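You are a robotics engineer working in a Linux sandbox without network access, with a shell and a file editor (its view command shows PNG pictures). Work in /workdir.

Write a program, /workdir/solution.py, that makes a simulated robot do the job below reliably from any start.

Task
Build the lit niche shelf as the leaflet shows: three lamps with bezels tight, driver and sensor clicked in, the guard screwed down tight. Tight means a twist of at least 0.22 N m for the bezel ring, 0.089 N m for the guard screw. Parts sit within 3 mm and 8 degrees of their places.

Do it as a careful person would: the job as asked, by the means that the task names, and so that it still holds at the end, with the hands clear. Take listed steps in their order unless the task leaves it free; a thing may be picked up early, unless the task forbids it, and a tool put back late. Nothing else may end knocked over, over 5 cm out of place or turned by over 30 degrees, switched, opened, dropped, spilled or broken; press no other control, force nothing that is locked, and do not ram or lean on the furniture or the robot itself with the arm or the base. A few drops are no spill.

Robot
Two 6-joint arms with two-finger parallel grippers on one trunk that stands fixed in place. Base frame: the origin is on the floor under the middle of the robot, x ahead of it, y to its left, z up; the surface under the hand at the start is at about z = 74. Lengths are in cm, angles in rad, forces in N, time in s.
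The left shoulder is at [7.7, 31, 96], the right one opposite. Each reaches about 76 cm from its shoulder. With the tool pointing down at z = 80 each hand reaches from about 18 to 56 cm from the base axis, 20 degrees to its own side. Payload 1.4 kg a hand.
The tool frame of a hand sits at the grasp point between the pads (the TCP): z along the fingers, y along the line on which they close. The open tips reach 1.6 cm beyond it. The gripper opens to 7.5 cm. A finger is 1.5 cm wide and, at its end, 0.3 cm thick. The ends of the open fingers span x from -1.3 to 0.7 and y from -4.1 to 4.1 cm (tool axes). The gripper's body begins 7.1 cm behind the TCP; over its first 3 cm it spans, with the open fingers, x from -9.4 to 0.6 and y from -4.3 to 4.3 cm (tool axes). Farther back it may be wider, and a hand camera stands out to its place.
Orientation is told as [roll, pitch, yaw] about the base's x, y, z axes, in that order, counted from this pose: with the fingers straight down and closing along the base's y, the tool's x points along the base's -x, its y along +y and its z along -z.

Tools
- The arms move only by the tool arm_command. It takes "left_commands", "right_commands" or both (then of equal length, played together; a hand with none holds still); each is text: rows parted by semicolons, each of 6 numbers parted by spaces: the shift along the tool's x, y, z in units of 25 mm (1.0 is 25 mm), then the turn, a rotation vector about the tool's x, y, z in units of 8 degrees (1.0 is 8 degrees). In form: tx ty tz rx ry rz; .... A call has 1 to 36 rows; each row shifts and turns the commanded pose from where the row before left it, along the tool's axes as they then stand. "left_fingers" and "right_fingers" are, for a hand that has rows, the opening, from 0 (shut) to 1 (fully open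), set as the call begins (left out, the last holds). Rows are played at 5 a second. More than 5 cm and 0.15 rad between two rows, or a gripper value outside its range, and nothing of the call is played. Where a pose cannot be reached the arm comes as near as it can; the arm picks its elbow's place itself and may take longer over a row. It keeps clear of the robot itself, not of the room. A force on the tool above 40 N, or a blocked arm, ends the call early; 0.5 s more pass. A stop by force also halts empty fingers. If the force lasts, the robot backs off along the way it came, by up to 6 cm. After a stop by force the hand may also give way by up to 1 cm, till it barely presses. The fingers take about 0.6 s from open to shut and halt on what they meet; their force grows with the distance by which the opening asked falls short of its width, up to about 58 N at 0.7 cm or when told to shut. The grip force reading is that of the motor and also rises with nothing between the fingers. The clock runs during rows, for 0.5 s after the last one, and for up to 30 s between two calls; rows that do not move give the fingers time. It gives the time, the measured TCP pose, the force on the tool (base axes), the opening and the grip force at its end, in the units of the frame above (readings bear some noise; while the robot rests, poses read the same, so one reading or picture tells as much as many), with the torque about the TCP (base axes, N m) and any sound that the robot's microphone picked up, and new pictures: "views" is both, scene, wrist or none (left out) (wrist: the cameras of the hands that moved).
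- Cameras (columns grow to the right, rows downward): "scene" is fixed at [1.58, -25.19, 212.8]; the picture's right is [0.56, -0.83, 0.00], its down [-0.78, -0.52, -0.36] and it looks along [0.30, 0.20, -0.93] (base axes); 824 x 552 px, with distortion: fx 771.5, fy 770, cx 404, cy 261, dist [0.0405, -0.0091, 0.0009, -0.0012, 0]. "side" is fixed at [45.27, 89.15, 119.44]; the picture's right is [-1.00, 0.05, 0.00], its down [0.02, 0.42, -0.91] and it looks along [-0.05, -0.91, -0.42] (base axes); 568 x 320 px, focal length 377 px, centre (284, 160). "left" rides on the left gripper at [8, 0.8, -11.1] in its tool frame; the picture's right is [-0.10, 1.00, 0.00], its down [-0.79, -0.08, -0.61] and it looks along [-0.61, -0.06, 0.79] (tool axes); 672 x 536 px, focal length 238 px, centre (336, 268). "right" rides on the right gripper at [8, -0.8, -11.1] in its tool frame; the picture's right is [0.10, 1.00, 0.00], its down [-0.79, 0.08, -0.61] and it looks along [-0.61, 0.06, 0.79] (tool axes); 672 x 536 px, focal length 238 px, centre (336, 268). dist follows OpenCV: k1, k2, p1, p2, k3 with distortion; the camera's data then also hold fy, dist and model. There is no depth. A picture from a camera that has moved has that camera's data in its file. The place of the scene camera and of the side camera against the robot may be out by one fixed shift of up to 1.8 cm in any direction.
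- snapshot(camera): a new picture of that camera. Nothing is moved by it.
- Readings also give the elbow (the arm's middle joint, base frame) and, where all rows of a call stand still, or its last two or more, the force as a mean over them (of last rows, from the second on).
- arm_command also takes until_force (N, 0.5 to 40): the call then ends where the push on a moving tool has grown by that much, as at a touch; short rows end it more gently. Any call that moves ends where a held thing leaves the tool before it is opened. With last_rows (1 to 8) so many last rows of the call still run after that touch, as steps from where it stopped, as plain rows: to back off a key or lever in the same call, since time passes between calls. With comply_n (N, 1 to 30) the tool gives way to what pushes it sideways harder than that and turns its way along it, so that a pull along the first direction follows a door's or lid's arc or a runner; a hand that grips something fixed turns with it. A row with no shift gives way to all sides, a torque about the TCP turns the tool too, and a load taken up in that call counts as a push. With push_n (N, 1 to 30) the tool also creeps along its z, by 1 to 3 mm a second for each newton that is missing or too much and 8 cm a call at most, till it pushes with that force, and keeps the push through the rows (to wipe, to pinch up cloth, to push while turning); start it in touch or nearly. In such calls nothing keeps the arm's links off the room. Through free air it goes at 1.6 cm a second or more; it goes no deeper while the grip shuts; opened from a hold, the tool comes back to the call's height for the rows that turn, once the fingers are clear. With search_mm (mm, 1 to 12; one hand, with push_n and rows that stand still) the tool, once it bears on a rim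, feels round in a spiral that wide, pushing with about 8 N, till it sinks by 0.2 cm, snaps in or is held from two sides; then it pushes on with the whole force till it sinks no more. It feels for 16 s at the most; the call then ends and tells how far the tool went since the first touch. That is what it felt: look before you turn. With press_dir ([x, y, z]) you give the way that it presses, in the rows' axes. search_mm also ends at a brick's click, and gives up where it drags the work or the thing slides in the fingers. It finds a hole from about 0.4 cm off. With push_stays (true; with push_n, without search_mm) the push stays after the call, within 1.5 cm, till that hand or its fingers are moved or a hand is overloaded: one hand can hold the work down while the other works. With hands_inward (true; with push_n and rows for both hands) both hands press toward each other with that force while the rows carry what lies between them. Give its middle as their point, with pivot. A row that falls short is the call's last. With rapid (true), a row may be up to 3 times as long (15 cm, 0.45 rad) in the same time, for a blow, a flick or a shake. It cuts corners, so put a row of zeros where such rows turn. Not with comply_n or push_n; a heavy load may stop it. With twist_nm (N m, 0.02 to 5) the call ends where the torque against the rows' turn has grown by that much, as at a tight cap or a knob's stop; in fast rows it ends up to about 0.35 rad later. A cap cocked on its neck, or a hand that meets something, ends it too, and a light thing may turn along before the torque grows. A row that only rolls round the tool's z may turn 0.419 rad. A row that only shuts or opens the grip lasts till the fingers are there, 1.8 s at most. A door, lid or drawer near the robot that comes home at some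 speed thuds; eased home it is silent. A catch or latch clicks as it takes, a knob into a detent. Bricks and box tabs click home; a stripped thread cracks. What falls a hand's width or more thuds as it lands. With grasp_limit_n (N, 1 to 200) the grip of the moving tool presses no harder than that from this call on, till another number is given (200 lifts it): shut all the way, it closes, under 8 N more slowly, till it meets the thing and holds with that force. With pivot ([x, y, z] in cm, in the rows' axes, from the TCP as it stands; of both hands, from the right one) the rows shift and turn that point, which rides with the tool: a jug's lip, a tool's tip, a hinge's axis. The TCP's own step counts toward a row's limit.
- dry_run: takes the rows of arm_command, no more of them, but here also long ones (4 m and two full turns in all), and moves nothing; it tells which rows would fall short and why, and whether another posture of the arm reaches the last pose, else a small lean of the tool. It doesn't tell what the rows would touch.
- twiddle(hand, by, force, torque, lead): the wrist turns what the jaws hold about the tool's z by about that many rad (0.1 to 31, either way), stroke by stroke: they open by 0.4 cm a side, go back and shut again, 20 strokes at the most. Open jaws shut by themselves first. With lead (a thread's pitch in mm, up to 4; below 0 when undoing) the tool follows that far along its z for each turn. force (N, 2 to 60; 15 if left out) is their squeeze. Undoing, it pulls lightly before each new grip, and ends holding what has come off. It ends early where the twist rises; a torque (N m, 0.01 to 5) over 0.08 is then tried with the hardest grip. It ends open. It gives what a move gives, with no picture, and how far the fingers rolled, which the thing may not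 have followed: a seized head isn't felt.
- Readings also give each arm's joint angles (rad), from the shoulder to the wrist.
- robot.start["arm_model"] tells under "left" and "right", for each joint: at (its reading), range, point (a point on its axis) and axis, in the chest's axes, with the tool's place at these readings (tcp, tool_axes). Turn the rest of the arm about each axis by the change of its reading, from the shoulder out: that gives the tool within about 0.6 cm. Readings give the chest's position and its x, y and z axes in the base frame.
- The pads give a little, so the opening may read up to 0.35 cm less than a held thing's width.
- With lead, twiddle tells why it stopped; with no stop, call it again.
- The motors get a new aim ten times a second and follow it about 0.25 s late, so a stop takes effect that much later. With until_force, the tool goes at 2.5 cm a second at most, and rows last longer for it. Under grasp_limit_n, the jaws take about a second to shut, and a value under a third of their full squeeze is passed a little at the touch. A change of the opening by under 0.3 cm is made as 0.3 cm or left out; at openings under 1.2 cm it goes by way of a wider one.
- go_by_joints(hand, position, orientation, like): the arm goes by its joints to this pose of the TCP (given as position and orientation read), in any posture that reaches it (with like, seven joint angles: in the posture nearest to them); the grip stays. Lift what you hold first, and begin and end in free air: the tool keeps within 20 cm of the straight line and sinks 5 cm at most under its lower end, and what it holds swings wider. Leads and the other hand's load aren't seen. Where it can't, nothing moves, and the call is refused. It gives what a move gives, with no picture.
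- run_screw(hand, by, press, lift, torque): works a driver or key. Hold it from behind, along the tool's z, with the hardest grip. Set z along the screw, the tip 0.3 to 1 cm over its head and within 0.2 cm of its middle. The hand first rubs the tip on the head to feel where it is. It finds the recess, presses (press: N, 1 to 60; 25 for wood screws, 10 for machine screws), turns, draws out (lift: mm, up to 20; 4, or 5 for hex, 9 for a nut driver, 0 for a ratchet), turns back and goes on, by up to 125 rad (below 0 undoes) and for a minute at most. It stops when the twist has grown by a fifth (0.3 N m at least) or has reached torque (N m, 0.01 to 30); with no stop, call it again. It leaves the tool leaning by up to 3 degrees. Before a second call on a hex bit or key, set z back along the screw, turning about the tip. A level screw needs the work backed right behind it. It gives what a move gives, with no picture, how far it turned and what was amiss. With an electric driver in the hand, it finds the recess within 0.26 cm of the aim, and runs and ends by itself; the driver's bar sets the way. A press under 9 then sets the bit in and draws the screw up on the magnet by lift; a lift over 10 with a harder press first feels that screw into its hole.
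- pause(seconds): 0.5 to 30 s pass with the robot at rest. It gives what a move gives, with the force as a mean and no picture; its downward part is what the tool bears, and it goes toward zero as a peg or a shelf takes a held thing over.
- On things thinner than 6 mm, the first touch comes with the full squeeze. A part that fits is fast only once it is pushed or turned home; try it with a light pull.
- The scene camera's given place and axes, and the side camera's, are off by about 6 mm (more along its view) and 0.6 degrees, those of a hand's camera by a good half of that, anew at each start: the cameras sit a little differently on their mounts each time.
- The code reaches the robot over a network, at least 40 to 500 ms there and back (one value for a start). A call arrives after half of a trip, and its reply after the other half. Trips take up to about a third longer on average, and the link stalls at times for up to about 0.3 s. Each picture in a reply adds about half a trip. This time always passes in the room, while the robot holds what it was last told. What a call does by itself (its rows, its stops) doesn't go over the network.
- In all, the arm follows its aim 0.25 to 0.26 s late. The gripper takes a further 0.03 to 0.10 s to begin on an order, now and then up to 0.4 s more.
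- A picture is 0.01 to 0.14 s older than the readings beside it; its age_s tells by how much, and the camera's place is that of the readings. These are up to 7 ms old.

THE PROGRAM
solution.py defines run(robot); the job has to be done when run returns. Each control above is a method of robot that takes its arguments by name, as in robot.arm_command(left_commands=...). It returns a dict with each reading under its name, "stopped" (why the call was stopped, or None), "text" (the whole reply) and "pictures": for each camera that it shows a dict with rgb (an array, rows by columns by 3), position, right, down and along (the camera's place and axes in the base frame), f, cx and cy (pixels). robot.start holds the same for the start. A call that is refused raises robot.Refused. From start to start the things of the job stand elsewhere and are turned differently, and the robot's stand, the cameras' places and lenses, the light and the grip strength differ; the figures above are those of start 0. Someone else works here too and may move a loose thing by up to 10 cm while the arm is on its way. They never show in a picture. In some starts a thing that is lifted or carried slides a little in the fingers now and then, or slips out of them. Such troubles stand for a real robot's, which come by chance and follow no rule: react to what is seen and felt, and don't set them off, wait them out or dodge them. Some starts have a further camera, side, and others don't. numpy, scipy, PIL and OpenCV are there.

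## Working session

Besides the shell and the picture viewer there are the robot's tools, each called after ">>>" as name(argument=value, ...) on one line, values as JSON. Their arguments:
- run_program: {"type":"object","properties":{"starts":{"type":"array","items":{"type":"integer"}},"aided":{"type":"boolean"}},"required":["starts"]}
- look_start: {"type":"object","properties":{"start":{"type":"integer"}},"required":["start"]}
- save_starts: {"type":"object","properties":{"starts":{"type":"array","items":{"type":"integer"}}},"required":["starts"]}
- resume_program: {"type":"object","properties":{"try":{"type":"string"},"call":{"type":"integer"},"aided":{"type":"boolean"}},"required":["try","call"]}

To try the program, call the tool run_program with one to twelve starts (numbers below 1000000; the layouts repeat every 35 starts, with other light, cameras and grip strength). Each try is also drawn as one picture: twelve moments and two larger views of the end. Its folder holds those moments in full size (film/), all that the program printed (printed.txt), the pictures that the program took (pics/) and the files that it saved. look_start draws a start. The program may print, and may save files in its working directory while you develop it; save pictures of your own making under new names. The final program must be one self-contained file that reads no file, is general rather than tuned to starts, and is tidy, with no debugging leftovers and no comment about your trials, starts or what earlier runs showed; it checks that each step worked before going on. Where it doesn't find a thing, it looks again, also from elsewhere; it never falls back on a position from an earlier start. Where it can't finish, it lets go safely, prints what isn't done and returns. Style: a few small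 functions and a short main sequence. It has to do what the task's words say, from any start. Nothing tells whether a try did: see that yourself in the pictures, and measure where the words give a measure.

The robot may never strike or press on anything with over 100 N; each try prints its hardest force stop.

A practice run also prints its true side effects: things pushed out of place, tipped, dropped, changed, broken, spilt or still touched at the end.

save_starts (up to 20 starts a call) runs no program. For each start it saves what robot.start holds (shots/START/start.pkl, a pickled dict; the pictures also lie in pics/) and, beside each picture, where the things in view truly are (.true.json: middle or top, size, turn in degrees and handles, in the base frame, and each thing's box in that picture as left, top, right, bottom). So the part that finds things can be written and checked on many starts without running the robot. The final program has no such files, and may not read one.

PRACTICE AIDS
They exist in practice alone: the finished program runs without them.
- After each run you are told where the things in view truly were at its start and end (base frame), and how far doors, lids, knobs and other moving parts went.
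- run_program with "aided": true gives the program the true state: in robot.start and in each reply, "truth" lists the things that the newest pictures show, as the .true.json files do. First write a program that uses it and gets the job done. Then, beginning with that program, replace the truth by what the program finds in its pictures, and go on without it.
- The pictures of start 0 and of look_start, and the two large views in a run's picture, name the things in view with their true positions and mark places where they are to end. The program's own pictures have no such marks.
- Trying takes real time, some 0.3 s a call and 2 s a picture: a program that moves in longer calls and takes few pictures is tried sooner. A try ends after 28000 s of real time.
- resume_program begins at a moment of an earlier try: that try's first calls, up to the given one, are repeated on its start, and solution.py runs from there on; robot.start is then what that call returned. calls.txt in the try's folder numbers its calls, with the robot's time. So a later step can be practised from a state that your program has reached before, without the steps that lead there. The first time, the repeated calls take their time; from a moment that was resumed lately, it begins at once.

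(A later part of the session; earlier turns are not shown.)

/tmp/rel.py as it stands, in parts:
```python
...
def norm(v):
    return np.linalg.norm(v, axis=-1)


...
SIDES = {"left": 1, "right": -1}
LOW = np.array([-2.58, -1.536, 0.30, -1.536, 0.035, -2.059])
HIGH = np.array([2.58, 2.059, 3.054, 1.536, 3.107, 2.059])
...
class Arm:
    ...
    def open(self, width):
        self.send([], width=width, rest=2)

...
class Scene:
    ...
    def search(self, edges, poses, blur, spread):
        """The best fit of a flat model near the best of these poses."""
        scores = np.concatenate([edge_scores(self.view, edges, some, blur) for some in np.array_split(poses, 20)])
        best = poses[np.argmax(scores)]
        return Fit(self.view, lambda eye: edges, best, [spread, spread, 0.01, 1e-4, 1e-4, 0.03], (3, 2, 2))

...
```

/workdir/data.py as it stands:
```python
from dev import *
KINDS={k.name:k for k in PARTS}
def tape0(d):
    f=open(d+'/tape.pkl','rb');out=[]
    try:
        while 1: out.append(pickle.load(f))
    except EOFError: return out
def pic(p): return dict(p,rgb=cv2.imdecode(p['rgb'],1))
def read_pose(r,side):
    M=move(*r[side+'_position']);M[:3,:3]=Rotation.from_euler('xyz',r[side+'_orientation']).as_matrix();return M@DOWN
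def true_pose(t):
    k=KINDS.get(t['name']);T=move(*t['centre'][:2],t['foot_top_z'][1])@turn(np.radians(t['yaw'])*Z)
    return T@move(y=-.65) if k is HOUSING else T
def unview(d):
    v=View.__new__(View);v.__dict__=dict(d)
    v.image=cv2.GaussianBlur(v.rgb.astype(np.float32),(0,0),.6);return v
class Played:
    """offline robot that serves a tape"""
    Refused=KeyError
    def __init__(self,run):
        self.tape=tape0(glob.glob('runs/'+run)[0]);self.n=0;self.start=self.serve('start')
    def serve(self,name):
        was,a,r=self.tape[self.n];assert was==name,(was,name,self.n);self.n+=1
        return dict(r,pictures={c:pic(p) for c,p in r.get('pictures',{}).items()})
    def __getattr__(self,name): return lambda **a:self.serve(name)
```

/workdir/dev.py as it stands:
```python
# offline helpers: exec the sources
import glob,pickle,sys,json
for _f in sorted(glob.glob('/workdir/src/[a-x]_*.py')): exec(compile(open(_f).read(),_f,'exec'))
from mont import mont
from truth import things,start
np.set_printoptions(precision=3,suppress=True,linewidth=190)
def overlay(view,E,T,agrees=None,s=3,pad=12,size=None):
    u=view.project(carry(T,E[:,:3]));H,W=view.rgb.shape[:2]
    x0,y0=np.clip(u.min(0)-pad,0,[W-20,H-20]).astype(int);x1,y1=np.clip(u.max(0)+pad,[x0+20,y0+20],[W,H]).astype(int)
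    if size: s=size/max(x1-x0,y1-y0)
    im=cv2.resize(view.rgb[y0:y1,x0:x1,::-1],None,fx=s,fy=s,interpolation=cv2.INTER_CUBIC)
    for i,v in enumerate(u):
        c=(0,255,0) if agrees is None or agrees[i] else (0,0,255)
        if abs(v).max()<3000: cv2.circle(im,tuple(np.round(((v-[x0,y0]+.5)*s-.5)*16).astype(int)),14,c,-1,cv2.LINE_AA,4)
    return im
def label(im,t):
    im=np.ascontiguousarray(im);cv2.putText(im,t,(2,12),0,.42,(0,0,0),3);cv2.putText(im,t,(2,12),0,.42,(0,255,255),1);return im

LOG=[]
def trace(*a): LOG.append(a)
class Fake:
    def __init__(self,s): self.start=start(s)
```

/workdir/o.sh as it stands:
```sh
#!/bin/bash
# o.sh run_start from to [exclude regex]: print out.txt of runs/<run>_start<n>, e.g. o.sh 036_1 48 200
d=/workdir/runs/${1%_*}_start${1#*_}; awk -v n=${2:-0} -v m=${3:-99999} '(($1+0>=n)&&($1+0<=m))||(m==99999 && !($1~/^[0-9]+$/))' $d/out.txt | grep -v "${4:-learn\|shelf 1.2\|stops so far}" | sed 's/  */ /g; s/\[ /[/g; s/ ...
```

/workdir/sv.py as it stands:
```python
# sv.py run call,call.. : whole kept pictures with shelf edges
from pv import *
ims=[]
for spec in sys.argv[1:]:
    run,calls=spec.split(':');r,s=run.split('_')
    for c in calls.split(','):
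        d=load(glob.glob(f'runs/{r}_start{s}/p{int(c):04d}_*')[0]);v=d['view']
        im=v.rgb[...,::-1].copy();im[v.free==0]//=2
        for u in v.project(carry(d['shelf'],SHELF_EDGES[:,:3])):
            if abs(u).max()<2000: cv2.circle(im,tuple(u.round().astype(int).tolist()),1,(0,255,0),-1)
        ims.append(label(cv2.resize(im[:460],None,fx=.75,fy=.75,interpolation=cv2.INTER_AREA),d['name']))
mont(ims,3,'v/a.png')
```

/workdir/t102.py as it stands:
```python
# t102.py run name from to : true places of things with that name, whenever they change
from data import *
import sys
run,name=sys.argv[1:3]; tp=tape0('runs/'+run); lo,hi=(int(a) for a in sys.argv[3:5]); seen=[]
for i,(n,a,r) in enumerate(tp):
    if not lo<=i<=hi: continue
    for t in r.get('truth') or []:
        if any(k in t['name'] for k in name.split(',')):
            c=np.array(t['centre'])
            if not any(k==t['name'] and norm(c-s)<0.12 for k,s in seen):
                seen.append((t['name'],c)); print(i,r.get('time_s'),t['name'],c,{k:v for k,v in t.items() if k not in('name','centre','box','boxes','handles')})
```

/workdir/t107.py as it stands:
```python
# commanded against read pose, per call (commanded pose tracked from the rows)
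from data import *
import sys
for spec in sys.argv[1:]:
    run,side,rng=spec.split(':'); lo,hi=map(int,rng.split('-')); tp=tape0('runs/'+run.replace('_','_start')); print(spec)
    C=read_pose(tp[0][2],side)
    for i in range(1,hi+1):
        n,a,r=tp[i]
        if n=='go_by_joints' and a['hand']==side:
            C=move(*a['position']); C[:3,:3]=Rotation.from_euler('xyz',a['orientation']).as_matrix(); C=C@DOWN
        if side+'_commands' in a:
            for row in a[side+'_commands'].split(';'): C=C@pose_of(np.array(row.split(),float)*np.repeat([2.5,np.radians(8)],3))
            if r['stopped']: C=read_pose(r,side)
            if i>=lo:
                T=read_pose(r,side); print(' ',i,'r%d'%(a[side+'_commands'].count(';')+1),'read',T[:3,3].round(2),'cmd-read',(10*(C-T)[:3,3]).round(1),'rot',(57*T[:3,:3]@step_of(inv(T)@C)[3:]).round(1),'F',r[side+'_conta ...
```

```bash
cd /workdir; rm -f v/a.png; python3 pv.py 049_start71 '0214,0221,0225,0228,0232,0242,0248,0252' 4 380 90; python3 t102.py 049_start71 'diffuser' 214 256 | cut -c1-200 | head -30
```

```text
214 545.5 diffuser [51.9 46.2 75.2] {'size': [4.9, 4.9, 1.2], 'yaw': -177.0, 'tilt': 14, 'foot_top_z': [74.0, 76.4]}
214 545.5 diffuser [45.2 36.  75.5] {'size': [4.9, 4.9, 1.2], 'yaw': -90.0, 'tilt': 0, 'foot_top_z': [74.9, 76.1]}
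214 545.5 diffuser [62.3 27.9 74.6] {'size': [4.9, 4.9, 1.2], 'yaw': 95.0, 'tilt': 0, 'foot_top_z': [74.0, 75.2]}
219 556.0 diffuser [62.2 28.  76. ] {'size': [4.9, 4.9, 1.2], 'yaw': 95.0, 'tilt': 1, 'foot_top_z': [75.3, 76.6]}
220 561.0 diffuser [27.5 14.  81.4] {'size': [4.9, 4.9, 1.2], 'yaw': 55.0, 'tilt': 0, 'foot_top_z': [80.8, 82.0]}
222 565.2 diffuser [27.5 14.  80.5] {'size': [4.9, 4.9, 1.2], 'yaw': 54.0, 'tilt': 1, 'foot_top_z': [79.9, 81.1]}
223 568.2 diffuser [27.4 13.9 80.4] {'size': [4.9, 4.9, 1.2], 'yaw': 54.0, 'tilt': 0, 'foot_top_z': [79.8, 81.0]}
226 576.3 diffuser [27.3 13.7 79.4] {'size': [4.9, 4.9, 1.2], 'yaw': 54.0, 'tilt': 2, 'foot_top_z': [78.7, 80.2]}
227 582.3 diffuser [27.4 13.6 79.3] {'size': [4.9, 4.9, 1.2], 'yaw': 54.0, 'tilt': 10, 'foot_top_z': [78.1, 80.4]}
229 586.4 diffuser [27.8 14.  79.8] {'size': [4.9, 4.9, 1.2], 'yaw': 54.0, 'tilt': 10, 'foot_top_z': [78.7, 81.0]}
230 589.4 diffuser [27.8 14.3 79.7] {'size': [4.9, 4.9, 1.2], 'yaw': 55.0, 'tilt': 6, 'foot_top_z': [78.7, 80.7]}
231 592.3 diffuser [27.7 14.3 79.6] {'size': [4.9, 4.9, 1.2], 'yaw': 55.0, 'tilt': 4, 'foot_top_z': [78.8, 80.5]}
233 597.5 diffuser [27.8 14.  79.5] {'size': [4.9, 4.9, 1.2], 'yaw': 56.0, 'tilt': 2, 'foot_top_z': [78.7, 80.2]}
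234 603.5 diffuser [27.7 13.9 79.4] {'size': [4.9, 4.9, 1.2], 'yaw': 56.0, 'tilt': 2, 'foot_top_z': [78.7, 80.2]}
237 610.8 diffuser [27.4 14.3 79.6] {'size': [4.9, 4.9, 1.2], 'yaw': 55.0, 'tilt': 3, 'foot_top_z': [78.8, 80.4]}
238 613.8 diffuser [27.6 14.2 79.5] {'size': [4.9, 4.9, 1.2], 'yaw': 55.0, 'tilt': 2, 'foot_top_z': [78.9, 80.2]}
240 619.0 diffuser [27.3 13.9 78.7] {'size': [4.9, 4.9, 1.2], 'yaw': 56.0, 'tilt': 3, 'foot_top_z': [78.0, 79.4]}
241 625.0 diffuser [27.4 13.8 78.7] {'size': [4.9, 4.9, 1.2], 'yaw': 55.0, 'tilt': 2, 'foot_top_z': [78.0, 79.4]}
243 629.5 diffuser [27.4 14.2 79.5] {'size': [4.9, 4.9, 1.2], 'yaw': 56.0, 'tilt': 1, 'foot_top_z': [78.9, 80.2]}
244 632.4 diffuser [27.5 14.4 79.5] {'size': [4.9, 4.9, 1.2], 'yaw': 56.0, 'tilt': 1, 'foot_top_z': [78.8, 80.2]}
246 637.8 diffuser [27.5 14.8 79.2] {'size': [4.9, 4.9, 1.2], 'yaw': 57.0, 'tilt': 13, 'foot_top_z': [77.9, 80.6]}
249 646.1 diffuser [27.5 14.7 79.1] {'size': [4.9, 4.9, 1.2], 'yaw': 57.0, 'tilt': 21, 'foot_top_z': [77.3, 80.8]}
250 647.5 diffuser [27.6 15.6 78.7] {'size': [4.9, 4.9, 1.2], 'yaw': 55.0, 'tilt': 36, 'foot_top_z': [76.3, 81.0]}
251 649.0 diffuser [27.3 15.6 78.7] {'size': [4.9, 4.9, 1.2], 'yaw': 51.0, 'tilt': 36, 'foot_top_z': [76.2, 81.2]}
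```

View /workdir/v/a.png

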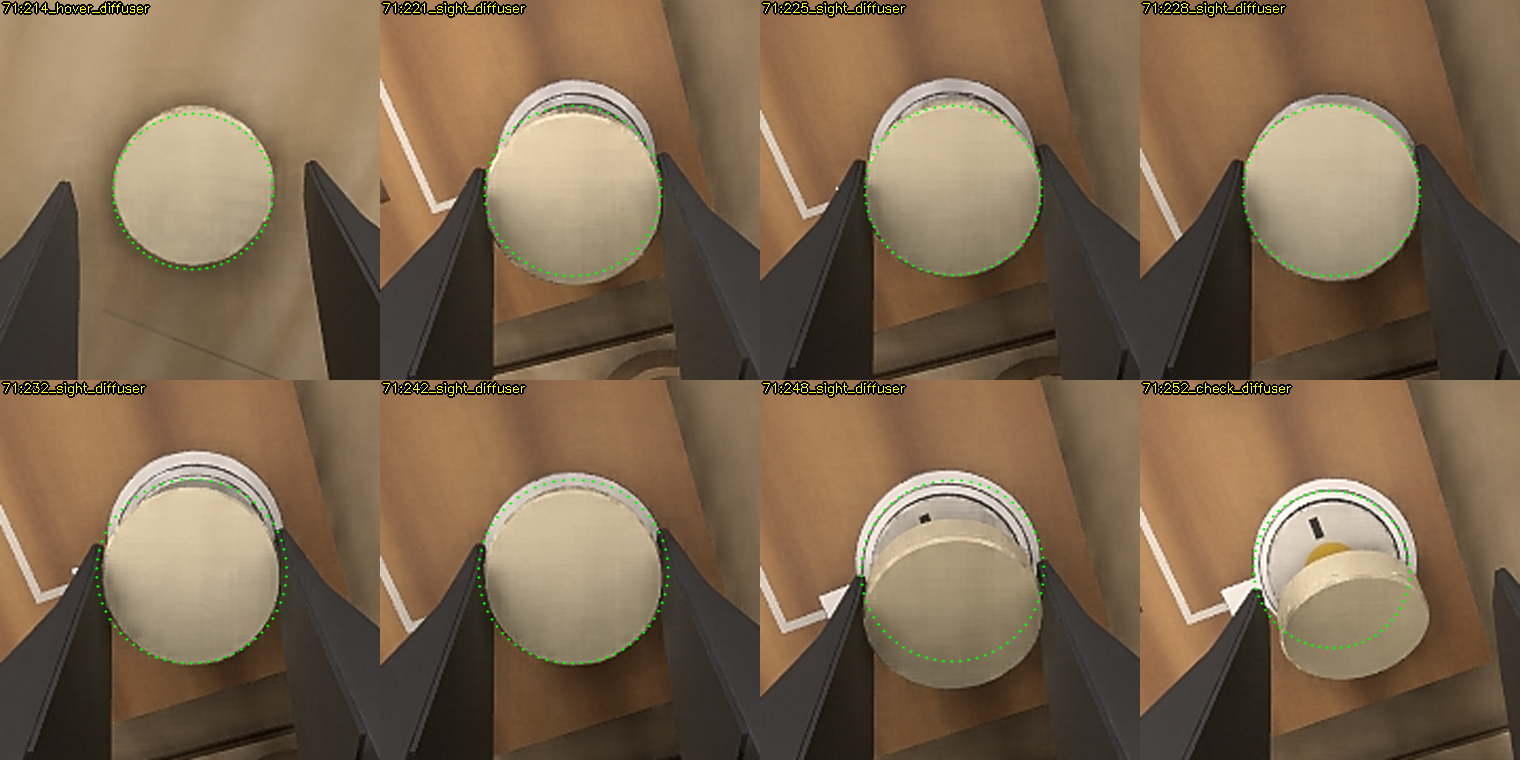

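```bash
cd /workdir; sed -n '/^def diffuser_edges/,/^def /p;/^def bezel_edges/,/^def /p;/^def rim/,/^def /p' src/c_models.py; cat > t120.py <<'E'
import glob,re,sys
kind=sys.argv[1]
for d in sorted(sum([glob.glob(f'runs/{r}_start*') for r in sys.argv[2:]],[])):
    cur=None;out=[]
    for l in open(d+'/out.txt'):
        if '=====' in l:
            cur=kind in l and 'fix' not in l
            if cur: out.append('#')
        if cur and 'off seat' in l:
            v=[float(x) for x in re.findall(r'-?\d+\.\d*',l.split('off seat')[1].split(']')[0])]
            out.append('%.0f@%.0f'%(v[2],(v[0]**2+v[1]**2)**.5))
        if cur and 'load True' in l:
            v=[float(x) for x in re.findall(r'-?\d+\.\d*',l.split('[')[1])]
            if max(map(abs,v[:3]))>3: out.append('S(%.0f,%.0f)'%(v[0],v[2]))
        if cur and ' check ' in l and kind in l: out.append('c%s'%last)
        if ' track ' in l: last=re.search(r'\d\.\d+',l).group()
        if cur and 'TROUBLE' in l: out.append('T')
    print(d[5:].replace('_start',':'),' '.join(out)[:260])
E
python3 t120.py diffuser 046 047 049
```

```text
def diffuser_edges(eye):
    return arc([0, 0, 0], 2.41, -PALER, 64)


def bezel_edges(eye):
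def bezel_edges(eye):
    facing = np.arctan2(eye[1], eye[0])
    return np.vstack([drum(eye, 2.815, 0, -2.28, LIGHTER, 60), arc([0, 0, 0], 2.03, -LIGHTER, 16, facing - 1, facing + 1)])


def sensor_edges(eye):
046:10 # -1@1 -0@1 c0.86 # 0@1 0@0 c0.84 # -1@1 -0@1 c0.89
046:12 # -0@1 0@0 c0.7 # 0@1 1@1 c0.86 # -0@1 0@1 c0.86
046:18 # -0@0 -0@1 c0.77 # -2@2 -2@1 c0.92 # -0@1 0@1 c0.91 # -2@0 -2@0 c0.7 # T
046:2 
046:21 # -0@1 -0@2 c0.92 # S(8,8) 1@2 S(9,-3) 6@8 S(5,8) 0@0 S(6,-5) 6@6 S(3,6) 2@3 S(3,-5) 7@5 S(2,4) -2@3 -3@3 c0.94 # -2@2 -1@1 c0.94
046:23 
046:25 # -0@2 -0@1 c0.86 # -1@1 -1@1 c0.91 # 7@4 7@4 -2@1 -1@2 c0.98
046:26 # -1@1 -1@1 c0.86 # S(-3,1) -2@1 -2@1 c0.78 # T -0@1 -0@1 c0.88
046:27 
046:3 # -1@1 -0@1 c0.84 # -1@0 -1@1 c0.83 # -1@1 -0@0 c0.8
046:30 # -0@0 0@1 c0.92 # S(-3,-2) -0@1 -1@1 c0.91 # -2@1 -2@1 c0.97
046:32 # -0@2 -0@1 c0.83 # -1@0 -0@0 c0.84 # S(-4,1) -1@2 -2@1 c0.95
047:1 
047:12 
047:16 
047:17 
047:24 
047:25 
047:29 
047:33 
047:4 
047:6 
047:8 
047:9 
049:70 # S(-6,1) -1@3 -1@1 c0.98 # 1@1 2@1 c0.92 # -1@1 -1@1 c0.95
049:71 # 5@1 S(6,-8) 12@7 14@4 13@4 6@3 7@5 S(3,10) 3@1 2@4 c0.59 # S(-3,2) -1@1 -1@2 c0.89 # -1@1 -1@0 c0.86 # S(-6,-7) 17@4 16@3 16@1 16@1 T
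049:72 # S(-5,0) -1@1 -1@2 c0.98 # 0@1 1@0 c0.95 # -1@2 -1@1 c0.91
049:73 # -0@1 -0@1 c0.89 # -2@1 -1@0 c0.91 # -2@0 -1@1 c0.91
049:74 # -3@1 -2@0 c0.84 # -0@1 0@1 c0.8 # -1@1 -1@1 c0.98 # T
049:75 # S(-3,-1) -0@1 -0@1 c0.86 # -1@0 -1@1 c0.92 # -1@1 -1@0 c0.89
049:76 # -1@1 -1@1 c0.94 # -1@2 -1@3 c0.95 # -0@1 0@1 c0.91
049:77 # 1@1 1@1 c0.88 # -0@1 -0@0 c0.91 # -1@1 0@1 c0.86
049:78 # S(-0,-5) 1@1 1@2 c0.89 # -1@1 -0@0 c0.89 # -2@1 -1@1 c0.89
049:79 # S(-5,2) -2@0 -2@0 c0.81 # 0@1 1@1 c0.88 # 0@0 1@1 c0.95
049:80 # 0@0 0@0 c0.86 # -1@1 -1@0 c0.92 # -1@0 -0@1 c0.89
049:81 # -2@2 -1@1 c0.97 # -1@1 -1@2 c0.92 # S(-2,-4) 10@5 11@8 3@2 S(-3,6) -1@5 c0.92
```

```bash
cd /workdir; ./o.sh 049_74 528 740 'rehearse\|learn\|shelf [139]\|settle\|  back\|  hop\|  end\|centre\|lowered\|load False' 150 | head -90; python3 t102.py 049_start74 'bezel ring' 545 562 | cut -c1-150 | head -12
```

```text
 549 track bezel ring 0.9 [0. -0. 0.1] tilt 0.0
 549 check bezel ring [0.3 -0.6 0.] 0.5721999018744839 [0.2 -0. -0.]
 549 ## fix-ring OK 166
 549 ===== ring2 at 1181 16:29:29 cpu 83
 554 examine bezel ring right [40.7 -35.2 75.1] 0.95 [0.3 -0.7 0.8] tilt 18.0
 554 plan bezel ring [40.9 -36.2 77.] tilt 18.0 right direct 6.2 best 6.2 take 0.2 hand tilt 12.0 None
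 556 track bezel ring 0.79 [-0. 0.1 0.1] tilt 17.0
 558 track bezel ring 0.45 [0. 0.4 -0.4] tilt 15.0
 558 TROUBLE the bezel ring is not where it was
 564 scene shelf 0.6627218934911243
 567 examine bezel ring right [40.9 -35.8 76.] 0.97 [0. -0. -0.1] tilt 17.0
 572 track diffuser 0.83 [-0. -0.1 0.] tilt 0.0
 572 check diffuser [-0.2 -1.1 0.] 0.32330966799904104 [-0. 0.1 0.]
 572 plan bezel ring [41. -36.2 77.] tilt 17.0 right direct 6.7 best 6.7 take 0.6 hand tilt 17.0 None
 576 track bezel ring 0.78 [-0. -0. 0.1] tilt 17.0
 579 track bezel ring 0.76 [0. 0. -0.1] tilt 17.0
 582 shut 5.62 31.6
 585 TROUBLE the shelf is not where it was
 596 scene shelf 0.6390532544378699
 599 examine bezel ring right [48.3 -39.2 75.3] 0.16 [-1.1 0.9 -1.] tilt 21.0
 601 examine bezel ring right [48.2 -38.2 75.1] 0.25 [2.6 -2.5 1.] tilt 20.0
 603 examine bezel ring right [53.1 -14. 76.] 0.38 [-0.4 -1.4 -0.6] tilt 20.0
 605 examine bezel ring right [61. -13.8 76.] 0.47 [-1.8 -1.5 -1.2] tilt 21.0
 630 examine bezel ring left [37.3 23.6 77.9] 0.32 [2.2 -0.9 0.6] tilt 16.0
 632 examine bezel ring left [41.7 12. 77.9] 0.2 [-1.6 -0.5 -1.8] tilt 13.0
 634 examine bezel ring left [35.1 20.5 77.9] 0.3 [0.9 0.9 -0.6] tilt 27.0
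 638 examine bezel ring right [48.3 -39.2 75.3] 0.2 [-1.3 0.9 -1.] tilt 20.0
 640 examine bezel ring right [59. -42.6 75.1] 0.29 [0.2 0.1 0.4] tilt 20.0
 642 examine bezel ring right [25.7 -33.7 75.1] 0.34 [-1. -0.8 -0.2] tilt 14.0
 644 examine bezel ring right [28.3 -30.1 75.1] 0.17 [-1.8 1.8 0.4] tilt 17.0
 646 examine bezel ring right [53.5 -24.2 76.] 0.35 [-1. 1.7 -0.6] tilt 11.0
 648 examine bezel ring right [77.8 -34.5 75.1] 0.35 [2.2 1.1 0.9] tilt 11.0
 649 ! 1393.1 right ['stopped in row 17 (right hand): the arm was blocked; the commanded pose is now the measured one']
 649 TROUBLE the right arm was stopped: stopped in row 17 (right hand): the arm was blocked; the commanded pose is now the measured one
 655 scene shelf 0.6420118343195266
 658 examine bezel ring right [48.3 -39.2 75.3] 0.17 [-1.1 1.1 -0.9] tilt 14.0
 660 examine bezel ring right [57.2 -41.4 75.1] 0.92 [0.6 -1. 0.1] tilt 0.0
 665 track diffuser 0.88 [-0.1 -0.1 0.] tilt 0.0
 665 check diffuser [-0.7 -1.3 0.] 0.05589428814076314 [0.1 0.2 0.]
 665 plan bezel ring [57.9 -42.5 76.4] tilt 0.0 right direct 7.2 best 7.2 take 1.1 hand tilt 30.0 None
 669 track bezel ring 0.88 [-0.4 0. -0.] tilt 0.0
 672 track bezel ring 0.76 [0. 0.1 -0.1] tilt 0.0
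 675 shut 5.62 30.6
 678 TROUBLE the bezel ring has moved in the fingers
 689 scene shelf 0.6420118343195266
 692 examine bezel ring right [48. -39.1 74.7] 0.98 [0.1 -0.2 0.4] tilt 0.0
 697 track diffuser 0.91 [-0.1 -0.1 0.] tilt 0.0
 697 check diffuser [-0.7 -1.2 0.] 0.14548740133548677 [0.1 0.1 0.]
 697 plan bezel ring [48.2 -39.4 76.3] tilt 0.0 right direct 7.2 best 7.2 take 1.1 hand tilt 30.0 None
 701 track bezel ring 0.76 [-0. -0.2 0.1] tilt 0.0
 704 track bezel ring 0.72 [0.1 0.2 -0.1] tilt 0.0
 707 shut 5.62 31.4
 715 off seat [-3. -7.4 4.1] [1.2 -1. 0.1]
 717 off seat [-1.5 -2.3 1.7] [2.4 -2. -0.3]
 722 off seat [-8.9 -17.5 7.9] [0.1 -0.2 -0.2]
 724 off seat [-3.3 -6.5 14.2] [1.2 -1.1 -0.2]
 729 off seat [0.6 -5. 14.2] [1.8 -1.6 -0.]
 731 off seat [-1.5 -5.6 14.7] [1.9 -1.5 -0.1]
 735 TROUBLE the shelf is not where it was
545 1176.7 bezel ring [ 40.1 -12.7  76. ] {'size': [5.7, 5.7, 2.3], 'yaw': 158.0, 'tilt': 180, 'foot_top_z': [74.9, 77.2]}
545 1176.7 bezel ring [39.9  7.9 78.3] {'size': [5.7, 5.7, 2.3], 'yaw': -79.0, 'tilt': 0, 'foot_top_z': [77.2, 79.5]}
545 1176.7 bezel ring [ 40.4 -35.   75.9] {'size': [5.7, 5.7, 2.3], 'yaw': 64.0, 'tilt': 17, 'foot_top_z': [73.7, 78.1]}
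```

```bash
cd /workdir; python3 - <<'E'
from data import *
tp=tape0('runs/049_start74'); last=None
for i,(n,a,r) in enumerate(tp[:720]):
    if i<370: continue
    ts=[t for t in r.get('truth') or [] if t['name'].endswith('housing')]
    s=' '.join('%s t%d'%(np.round(t['centre'],1),t.get('tilt',0)) for t in ts)
    key=[tuple(np.round(np.array(t['centre'])/0.6)) for t in ts if abs(t['centre'][2]-76.7)>0.15]
    if key and key!=last: print(i,n,round(r.get('time_s',0)),s[:120], 'R',r['right_position'],r['right_width'],'L',r['left_position'],r['left_width'])
    if ts: last=key
E
./o.sh 049_74 370 470 'rehearse\|learn\|shelf [139]\|settle\|  back\|  hop\|lowered\|load False' 150 | head -60
```

```text
452 arm_command 1021 [39.1 17.5 76.7] t0 [39.3  7.9 76.7] t0 [ 39.5 -12.7  77.6] t180 R [22.57, -47.3, 91.43] 7.33 L [22.37, 50.26, 92.08] 7.33
716 arm_command 1549 [39.  17.4 77. ] t4 [39.2  7.8 76.7] t0 [ 39.5 -12.7  77.6] t180 R [41.41, 17.05, 80.38] 5.62 L [22.43, 50.21, 92.06] 7.41
718 arm_command 1553 [37.8 15.3 78.4] t0 [39.2  7.8 76.7] t0 [ 39.5 -12.7  77.6] t180 R [40.28, 15.15, 81.98] 5.62 L [22.43, 50.21, 92.07] 7.41
719 arm_command 1556 [37.7 15.1 78.1] t0 [39.2  7.8 76.7] t0 [ 39.5 -12.7  77.6] t180 R [40.35, 15.12, 81.76] 5.62 L [22.44, 50.22, 92.07] 7.41
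 383 end 3.4 5.66 24.7 [0.7 1.1 -3.6] twists [14 15 12 15 15 11 18 17 14 18 14 13 11 15]
 387 stroke 16.9 5.58 25.6 [0. 0.3 -2.]
 422 end 2.2 5.58 23.4 [1. -1.7 -4.4] twists [11 11 9 17 13 13 16 15 18 20 22 35 43 53]
 425 track bezel ring 0.9 [-0. -0. 0.1] tilt 0.0
 425 check bezel ring [0. -0.5 0.] 0.8515084164662312 [0.3 -0. -0.]
 425 ## fix-ring OK 164
 425 ===== ring1 at 955 16:21:19 cpu 75
 430 examine bezel ring right [37.7 -21.2 76.] 0.98 [-0. -0.7 -0.2] tilt 0.0
 430 plan bezel ring [37.7 -21.9 77.] tilt 0.0 right direct 2.5 best 2.5 take 0.4 hand tilt 18.0 None
 432 track bezel ring 0.9 [-0. 0. 0.] tilt 0.0
 435 track bezel ring 0.82 [0. 0.1 -0.1] tilt 0.0
 438 shut 5.62 30.6
 445 off seat [9.3 8.8 17.9] [1.2 -3.6 -0.3]
 447 off seat [-0.5 -0.4 0.8] [0.8 -0.9 -0.1]
 451 track bezel ring 0.93 [0. 0.1 -0.1] tilt 1.0
 451 check bezel ring [-0.4 0.4 0.] -1.1193807367224906 [0. -0.2 0.]
 451 ## ring1 OK 59
 451 ===== fix-ring at 1014 16:23:02 cpu 81
 455 centre left 27 [402.6 80.3 798.5] 91.5
 462 stroke 0.0 5.62 24.9 [-0.6 0.4 -0.5]
 463 end 3.4 5.62 24.9 [-0.9 -0.1 -2.4] twists [10]
 467 stroke 3.4 5.58 25.4 [-0.9 0.4 -2.9]
 468 end 3.4 5.58 25.0 [-0.7 -0.8 -4.7] twists [13]
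 470 centre left 27 [402.4 80.8 798.8] 91.4
```

```bash
cd /workdir; python3 - <<'E'
from data import *
tp=tape0('runs/049_start74')
for i in range(436,453):
    n,a,r=tp[i]
    ts=[t for t in r.get('truth') or [] if ('housing' in t['name'] or 'bezel' in t['name']) and -16<t['centre'][1]<12]
    s=' '.join('%s%s t%d'%(t['name'][-4:],np.round(t['centre'],1),t.get('tilt',0)) for t in ts)
    print(i,round(r.get('time_s',0)),'R',r['right_position'],np.round(r['right_orientation'],2),r['right_width'],r['right_contact_force'],s[:170])
E
rm -f v/a.png; python3 sv.py 049_74:441,444,447,451
```

```text
436 983 R [37.4, -22.17, 77.22] [-0.   -0.18  0.58] 7.29 [-0.2, 0.0, 1.3] sing[37.5 11.5 76.7] t0 sing[37.4  1.8 76.7] t0 ring[38.1  1.8 78.3] t0
437 985 R [37.32, -22.22, 77.02] [-0.   -0.18  0.58] 5.66 [0.4, 0.4, 0.7] sing[37.5 11.5 76.7] t0 sing[37.4  1.8 76.7] t0 ring[38.1  1.8 78.3] t0
438 986 R [37.31, -22.19, 77.02] [-0.   -0.18  0.58] 5.62 [-0.3, -0.2, -0.1] sing[37.5 11.5 76.7] t0 sing[37.4  1.8 76.7] t0 ring[38.1  1.8 78.3] t0
439 987 R [37.17, -22.36, 78.65] [ 0.   -0.17  0.58] 5.62 [4.5, 0.6, -1.7] sing[37.5 11.5 76.7] t0 sing[37.4  1.8 76.7] t0 ring[38.1  1.8 78.3] t0
440 991 R [38.77, 9.57, 82.79] [-0.04 -0.16  0.87] 5.62 [3.8, 4.5, 0.9] sing[37.5 11.5 76.7] t0 sing[37.4  1.8 76.7] t0 ring[38.1  1.8 78.3] t0
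441 992 R [39.06, 9.81, 83.14] [-0.04 -0.19  0.87] 5.62 [4.2, 5.7, -1.5] sing[37.5 11.5 76.7] t0 sing[37.4  1.8 76.7] t0 ring[38.1  1.8 78.3] t0 ring[37.5 10.9 81.3] t1
442 995 R [39.56, 10.16, 82.42] [-0.03 -0.2   0.87] 5.62 [0.8, 0.4, 0.1] sing[37.5 11.5 76.7] t0 sing[37.4  1.8 76.7] t0 ring[38.1  1.8 78.3] t0 ring[38.1 11.  80.6] t1
443 998 R [39.67, 10.15, 82.72] [-0.03 -0.2   0.86] 5.62 [1.7, 1.6, 0.1] sing[37.5 11.5 76.7] t0 sing[37.4  1.8 76.7] t0 ring[38.1  1.8 78.3] t0 ring[38.1 10.8 80.9] t0
444 998 R [39.67, 10.15, 82.72] [-0.03 -0.2   0.86] 5.62 [1.9, 1.4, 0.3] sing[37.5 11.5 76.7] t0 sing[37.4  1.8 76.7] t0 ring[38.1  1.8 78.3] t0 ring[38.1 10.8 80.9] t0
445 1003 R [40.53, 11.77, 82.17] [-0.03 -0.27  0.87] 5.62 [-6.7, -6.9, 2.5] sing[37.5 11.4 76.7] t0 sing[37.4  1.8 76.7] t0 ring[38.1  1.8 78.3] t0 ring[38.  11.2 79. ] t7
446 1009 R [39.72, 10.79, 80.59] [-0.04 -0.2   0.87] 5.62 [1.4, 1.6, 1.5] sing[37.5 11.5 76.8] t2 sing[37.4  1.8 76.7] t0 ring[38.1  1.8 78.3] t0 ring[38.1 11.4 78.9] t2
447 1010 R [39.72, 10.79, 80.58] [-0.04 -0.2   0.87] 5.62 [1.3, 1.1, 1.9] sing[37.5 11.5 76.8] t2 sing[37.4  1.8 76.7] t0 ring[38.1  1.8 78.3] t0 ring[38.1 11.4 78.9] t2
448 1011 R [39.88, 10.86, 80.64] [-0.04 -0.2   0.87] 5.62 [2.3, 3.2, 0.1] sing[37.5 11.5 76.8] t2 sing[37.4  1.8 76.7] t0 ring[38.1  1.8 78.3] t0 ring[38.1 11.4 78.9] t2
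449 1012 R [39.2, 9.99, 78.77] [-0.04 -0.14  0.87] 7.33 [3.7, 5.6, -2.5] sing[37.5 11.5 76.7] t0 sing[37.4  1.8 76.7] t0 ring[38.1  1.8 78.3] t0 ring[38.2 11.5 78.8] t0
450 1014 R [39.16, 9.72, 82.65] [-0.04 -0.17  0.86] 7.33 [1.8, 1.7, -0.5] sing[37.5 11.5 76.7] t0 sing[37.4  1.8 76.7] t0 ring[38.1  1.8 78.3] t0 ring[38.2 11.5 78.8] t0
451 1014 R [38.61, 9.0, 82.07] [-0.04 -0.12  0.86] 7.33 [4.4, 5.9, -0.9] sing[37.5 11.5 76.7] t0 sing[37.4  1.8 76.7] t0 ring[38.1  1.8 78.3] t0 ring[38.2 11.5 78.8] t0
452 1021 R [22.57, -47.3, 91.43] [-0.04  0.13 -0.73] 7.33 [3.1, -2.9, -0.6] sing[39.3  7.9 76.7] t0 sing[ 39.5 -12.7  77.6] t180 ring[ 40.1 -12.7  76. ] t180 ring[39.9  7.9 78.8] t0
```

View /workdir/v/a.png

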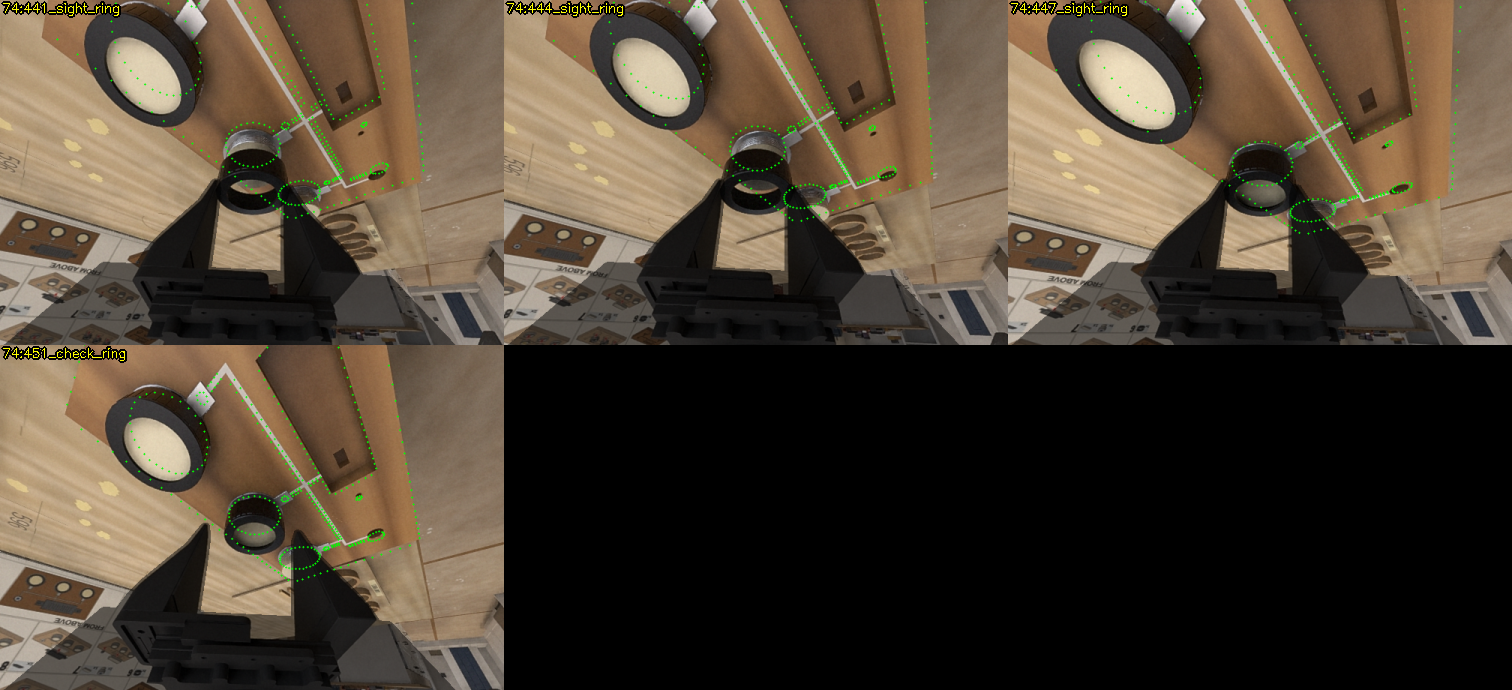

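```bash
cd /workdir; python3 t107.py 049_74:right:438-453 | cut -c1-220; python3 - <<'E'
from data import *
tp=tape0('runs/049_start74')
for i in range(438,454):
    n,a,r=tp[i]; print(i,n,r['right_joint angles'],r['right_elbow'],len(a.get('right_commands','').split(';')),[l for l in r['text'].split('\n') if not l.startswith(('left_','right_','chest','time'))][:2])
print(LOW,HIGH)
E
```

```text
049_74:right:438-453
  438 r2 read [ 37.31 -22.19  77.02] cmd-read [-0.6  0.3  0.2] rot [-0.   0.1 -0. ] F [-0.3, -0.2, -0.1] 5.62
  439 r2 read [ 37.17 -22.36  78.65] cmd-read [1.1 1.6 2.2] rot [-0.  -0.3 -0. ] F [4.5, 0.6, -1.7] 5.62
  440 r16 read [38.77  9.57 82.79] cmd-read [4.6 3.9 5.1] rot [ 1.5 -1.2 -0.2] F [3.8, 4.5, 0.9] 5.62
  441 r1 read [39.06  9.81 83.14] cmd-read [1.7 1.5 1.6] rot [ 0.3 -0.3 -0.1] F [4.2, 5.7, -1.5] 5.62
  442 r11 read [39.56 10.16 82.42] cmd-read [-0.4  0.7  1.4] rot [-0.1 -0.2 -0.1] F [0.8, 0.4, 0.1] 5.62
  443 r11 read [39.67 10.15 82.72] cmd-read [-0.9  0.6  0.1] rot [ 0.  -0.2 -0. ] F [1.7, 1.6, 0.1] 5.62
  444 r1 read [39.67 10.15 82.72] cmd-read [-0.9  0.6  0.1] rot [ 0.  -0.2 -0. ] F [1.9, 1.4, 0.3] 5.62
  445 r19 read [40.53 11.77 82.17] cmd-read [ -8.8  -9.4 -17.8] rot [-2.9  2.4  0.2] F [-6.7, -6.9, 2.5] 5.62
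  446 r26 read [39.72 10.79 80.59] cmd-read [-0.7  0.4 -2. ] rot [ 0.3 -0.   0.1] F [1.4, 1.6, 1.5] 5.62
  447 r1 read [39.72 10.79 80.58] cmd-read [-0.7  0.4 -1.9] rot [ 0.3 -0.   0.1] F [1.3, 1.1, 1.9] 5.62
  448 r2 read [39.88 10.86 80.64] cmd-read [-0.9 -1.1  0.2] rot [-0.2  0.2 -0.2] F [2.3, 3.2, 0.1] 5.62
  449 r2 read [39.2   9.99 78.77] cmd-read [ 5.9  7.6 18.9] rot [ 2.7 -2.1 -0.1] F [3.7, 5.6, -2.5] 7.33
  450 r4 read [39.16  9.72 82.65] cmd-read [-3.6 -4.1 -1.2] rot [-1.1  0.9  0. ] F [1.8, 1.7, -0.5] 7.33
  451 r1 read [38.61  9.   82.07] cmd-read [1.9 3.1 4.6] rot [ 1.  -0.7  0. ] F [4.4, 5.9, -0.9] 7.33
  452 r29 read [ 22.57 -47.3   91.43] cmd-read [-2.4  0.3  1.2] rot [ 0.4 -0.   0.2] F [3.1, -2.9, -0.6] 7.33
438 arm_command [0.258, 0.489, 0.0, 2.107, 0.374, 1.515, -0.319] [19.89, -26.31, 119.32] 2 ["right joints allow a turn about the tool's z of: [2.443, -1.745]"]
439 arm_command [0.255, 0.447, 0.0, 2.091, 0.44, 1.515, -0.321] [19.01, -26.62, 119.8] 2 ["right joints allow a turn about the tool's z of: [2.443, -1.745]"]
440 arm_command [0.89, 1.21, 0.0, 0.529, 1.243, 1.613, 0.021] [22.8, -9.19, 105.41] 16 ["right joints allow a turn about the tool's z of: [2.094, -2.094]"]
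441 arm_command [0.888, 1.175, 0.0, 0.581, 1.196, 1.611, 0.019] [22.6, -9.51, 106.2] 1 ["right joints allow a turn about the tool's z of: [2.094, -2.094]"]
442 arm_command [0.883, 1.223, 0.0, 0.515, 1.208, 1.6, 0.017] [22.99, -9.31, 105.0] 11 ["right joints allow a turn about the tool's z of: [2.094, -2.094]"]
443 arm_command [0.883, 1.234, 0.0, 0.482, 1.23, 1.606, 0.019] [23.11, -9.2, 104.68] 11 ["right joints allow a turn about the tool's z of: [2.094, -2.094]"]
444 arm_command [0.883, 1.234, 0.0, 0.482, 1.23, 1.606, 0.019] [23.11, -9.2, 104.68] 1 ["right joints allow a turn about the tool's z of: [2.094, -2.094]"]
445 arm_command [0.89, 1.234, 0.0, 0.504, 1.134, 1.607, 0.023] [22.99, -9.11, 104.71] 19 ["right joints allow a turn about the tool's z of: [2.094, -2.094]"]
446 arm_command [0.89, 1.279, 0.0, 0.475, 1.189, 1.609, 0.023] [23.2, -8.81, 103.59] 26 ["right joints allow a turn about the tool's z of: [2.094, -2.094]"]
447 arm_command [0.89, 1.279, 0.0, 0.475, 1.189, 1.609, 0.023] [23.2, -8.81, 103.59] 1 ["right joints allow a turn about the tool's z of: [2.094, -2.094]"]
448 arm_command [0.89, 1.288, 0.0, 0.457, 1.194, 1.611, 0.023] [23.19, -8.8, 103.41] 2 ["right joints allow a turn about the tool's z of: [2.094, -2.094]"]
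449 arm_command [0.888, 1.368, 0.0, 0.37, 1.265, 1.613, 0.023] [23.59, -8.41, 101.3] 2 ["right joints allow a turn about the tool's z of: [2.094, -2.094]"]
450 arm_command [0.887, 1.248, 0.0, 0.456, 1.272, 1.614, 0.024] [23.1, -8.98, 104.39] 4 ["right joints allow a turn about the tool's z of: [2.094, -2.094]"]
451 arm_command [0.887, 1.292, 0.0, 0.391, 1.34, 1.614, 0.023] [23.29, -8.81, 103.3] 1 ["right joints allow a turn about the tool's z of: [2.094, -2.094]"]
452 arm_command [-0.77, 0.199, 0.0, 1.902, 1.169, 1.614, -0.042] [11.18, -35.02, 121.9] 29 ["right joints allow a turn about the tool's z of: [2.269, -2.094]"]
453 go_by_joints [-0.775, 0.192, 0.0, 1.878, 1.211, 1.609, -0.056] [10.99, -34.9, 121.9] 1 []
[-2.58  -1.536  0.3   -1.536  0.035 -2.059] [2.58  2.059 3.054 1.536 3.107 2.059]
```

```bash
cd /workdir; cat > t121.py <<'E'
from data import *
rows=[]
for d in sorted(glob.glob('runs/049_start*')):
    tp=tape0(d)
    for i in range(2,len(tp)):
        n,a,r=tp[i]
        for side in SIDES:
            if a.get('views')=='wrist' and side+'_commands' in a and side+'_position' in tp[i-1][2]:
                p=np.array(r[side+'_position'])-tp[i-1][2][side+'_position']; q=r[side+'_joint angles']
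                rows.append((q[3],q[1],q[4],norm(p),int(d.split('start')[1]),i,q[0]))
R=np.array(rows); np.save('/tmp/R.npy',R)
for lo,hi in ((.3,.45),(.45,.55),(.55,.65),(.65,.8),(.8,1),(1,1.5),(1.5,3.1)):
    m=(R[:,0]>=lo)&(R[:,0]<hi); print(lo,hi,m.sum(),np.percentile(R[m,3]*10,[50,75,90,97,100]).round(1))
print(R[np.argsort(-R[:,3])[:25]].round(2))
E
python3 t121.py
```

```text
0.3 0.45 14 [ 2.8  6.5 11.  16.9 20.6]
0.45 0.55 177 [ 0.9  2.6  4.9  8.5 29.6]
0.55 0.65 195 [ 0.6  1.4  2.9  5.1 14.8]
0.65 0.8 198 [0.4 1.  1.8 3.1 4.9]
0.8 1 268 [ 0.2  0.5  1.3  2.4 12.9]
1 1.5 1025 [0.2 0.4 0.9 1.5 9.1]
1.5 3.1 1471 [0.1 0.3 0.6 1.1 3. ]
[[   0.52    1.21    1.03    2.96   74.   1376.      0.29]
 [   0.42    1.27    1.03    2.06   74.    710.      0.95]
 [   0.52    1.23    1.1     1.73   74.   1328.      0.32]
 [   0.51    1.18    1.23    1.61   74.     15.      0.69]
 [   0.57    1.3     0.69    1.48   76.   1090.      0.3 ]
 [   0.83    1.12    0.77    1.29   76.   1457.      0.24]
 [   0.31    1.36    1.13    1.12   74.    585.      0.94]
 [   0.39    1.29    1.34    1.08   74.    451.      0.89]
 [   0.54    1.22    1.09    1.03   74.   1594.      0.26]
 [   0.3     1.35    1.23    0.94   74.    678.      0.88]
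 [   1.08    0.92    1.19    0.91   74.   1540.      0.27]
 [   0.52    1.24    1.06    0.89   74.    966.      0.29]
 [   1.1     0.91    1.18    0.88   74.   1596.      0.29]
 [   0.51    1.29    1.15    0.87   74.    640.     -0.17]
 [   0.81    1.08    1.16    0.86   74.   1209.      0.18]
 [   0.51    1.14    1.3     0.8    74.   1683.      0.26]
 [   0.29    1.31    1.08    0.8    74.    735.      0.93]
 [   0.51    1.3     0.8     0.8    74.    992.      0.33]
 [   0.45    1.31    0.82    0.77   71.   1378.      0.18]
 [   0.31    1.35    1.13    0.73   74.    728.      0.94]
 [   1.33    0.81    1.13    0.73   74.   1332.      0.24]
 [   0.45    1.34    0.92    0.72   74.   1112.      0.38]
 [   1.08    0.93    1.18    0.72   74.   1151.      0.26]
 [   0.5     1.15    1.3     0.71   74.   1192.      0.25]
 [   0.57    1.25    0.74    0.68   77.    210.     -0.07]]
```

```bash
cd /workdir; ./o.sh 049_76 1040 1800 'rehearse\|learn\|shelf [139]\|settle\|  back\|  hop\|  end\|centre\|lowered\|load False\|examine guard screw [a-z]* \[[-0-9. ]*\] -\?0\.[012]' 150 | head -70; grep -A14 "TROUBLE Error" runs/049_start76/out.txt | cut -c1-150 | tail -12
```

```text
1054 examine guard screw right [33.7 -1.5 76.4] 0.69 [-0.1 1.3 1.3] tilt 0.0
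1086 examine guard screw left [52.8 53.1 74.5] 0.41 [-1.3 -3.5 0.8] tilt 80.0
1096 examine guard screw right [63.9 -17.7 74.5] 0.35 [0.2 1.6 2.5] tilt 80.0
1122 examine guard screw left [53.1 29.7 74.5] 0.3 [-2. 1.9 3.2] tilt 80.0
1170 plan guard screw [51.5 48.8 75.5] tilt 80.0 left direct 19.0 best 15.4 take 7.0 hand tilt 8.0 (array([51. , 21.6, 74.5]), np.float64(80.0))
1172 track guard screw 0.26 [-0.2 0.5 -0.3] tilt 80.0
1174 track guard screw 0.22 [1.4 0.1 -0.1] tilt 80.0
1174 TROUBLE the guard screw is not where it was
1180 scene shelf 0.815347721822542
1274 examine guard screw left [53.8 30.3 73.6] 0.34 [-2.9 0.9 4.5] tilt 80.0
1362 examine guard screw right [69.4 -56.5 73.6] 0.43 [1.5 -1.8 -0.9] tilt 80.0
1389 examine guard screw left [40.7 38.7 74.5] 0.3 [2.7 3.1 0.8] tilt 80.0
1405 plan guard screw [71.7 -58.2 72.9] tilt 80.0 left direct inf best inf take inf hand tilt 148.0 None
1405 shove right [71.6 -58.9 75.1] [-6.3 2.6 0.] 4.7 tilt 61.0 lean 49.0
1410 shove down [-0. -1.3 3.]
1411 shove end 0 [4.3 -0.8 -2.9] [2.5, -1.1, -0.4]
1419 examine guard screw right [66.7 -56.7 72.7] 0.38 [4.7 -2.5 -1.2] tilt 80.0
1467 plan guard screw [72.2 -59. 71.7] tilt 80.0 left direct inf best inf take inf hand tilt 148.0 None
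1467 shove right [72.3 -59.4 75.1] [-6.3 2.6 0.] 5.2 tilt 61.0 lean -49.0
1471 TROUBLE Error Traceback (most recent call last):
1477 scene shelf 0.8225419664268585
1482 examine guard screw left [51.3 50.2 75.2] 0.36 [-0.1 -0.2 0.3] tilt 80.0
1524 plan guard screw [51.1 49.1 75.7] tilt 80.0 left direct 10.7 best 10.7 take 8.9 hand tilt 44.0 None
1526 track guard screw 0.17 [0.1 0.1 0.6] tilt 80.0
1526 TROUBLE the guard screw is not where it was
1532 scene shelf 0.815347721822542
1537 examine guard screw left [51.3 49.9 75.5] 0.37 [-0.1 0.1 0.3] tilt 80.0
1575 plan guard screw [51. 50.8 75.9] tilt 80.0 left direct inf best 8.6 take 0.4 hand tilt 4.0 (array([47.3, 30.2, 75.4]), np.float64(80.0))
1577 track guard screw 0.21 [-0. -0.4 0.2] tilt 80.0
1577 TROUBLE the guard screw is not where it was
1583 scene shelf 0.815347721822542
1614 examine guard screw left [43.6 52.3 74.5] 0.31 [0.3 0.6 -0.1] tilt 0.0
1667 examine guard screw left [52.8 29.7 74.5] 0.31 [-2. 1. 3.7] tilt 80.0
1743 examine guard screw right [69.2 -56.6 73.6] 0.42 [1.2 -1.8 -0.8] tilt 80.0
1761 Traceback (most recent call last):
                              ~~~~^^^^^^^^^^^^^^^^^
  File "solution.py", line 1630, in plan
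    raise Unreachable(f"no hand can take the {kind.name} where it lies")
<run_path>.Unreachable: no hand can take the guard screw where it lies

During handling of the above exception, another exception occurred:

Traceback (most recent call last):
  File "solution.py", line 2423, in persist
    return step(rig, *arguments)
  File "solution.py", line 2391, in seat_part
    if pose is None and (arm := fetch(rig, part, rig.shelf @ seat)):
```

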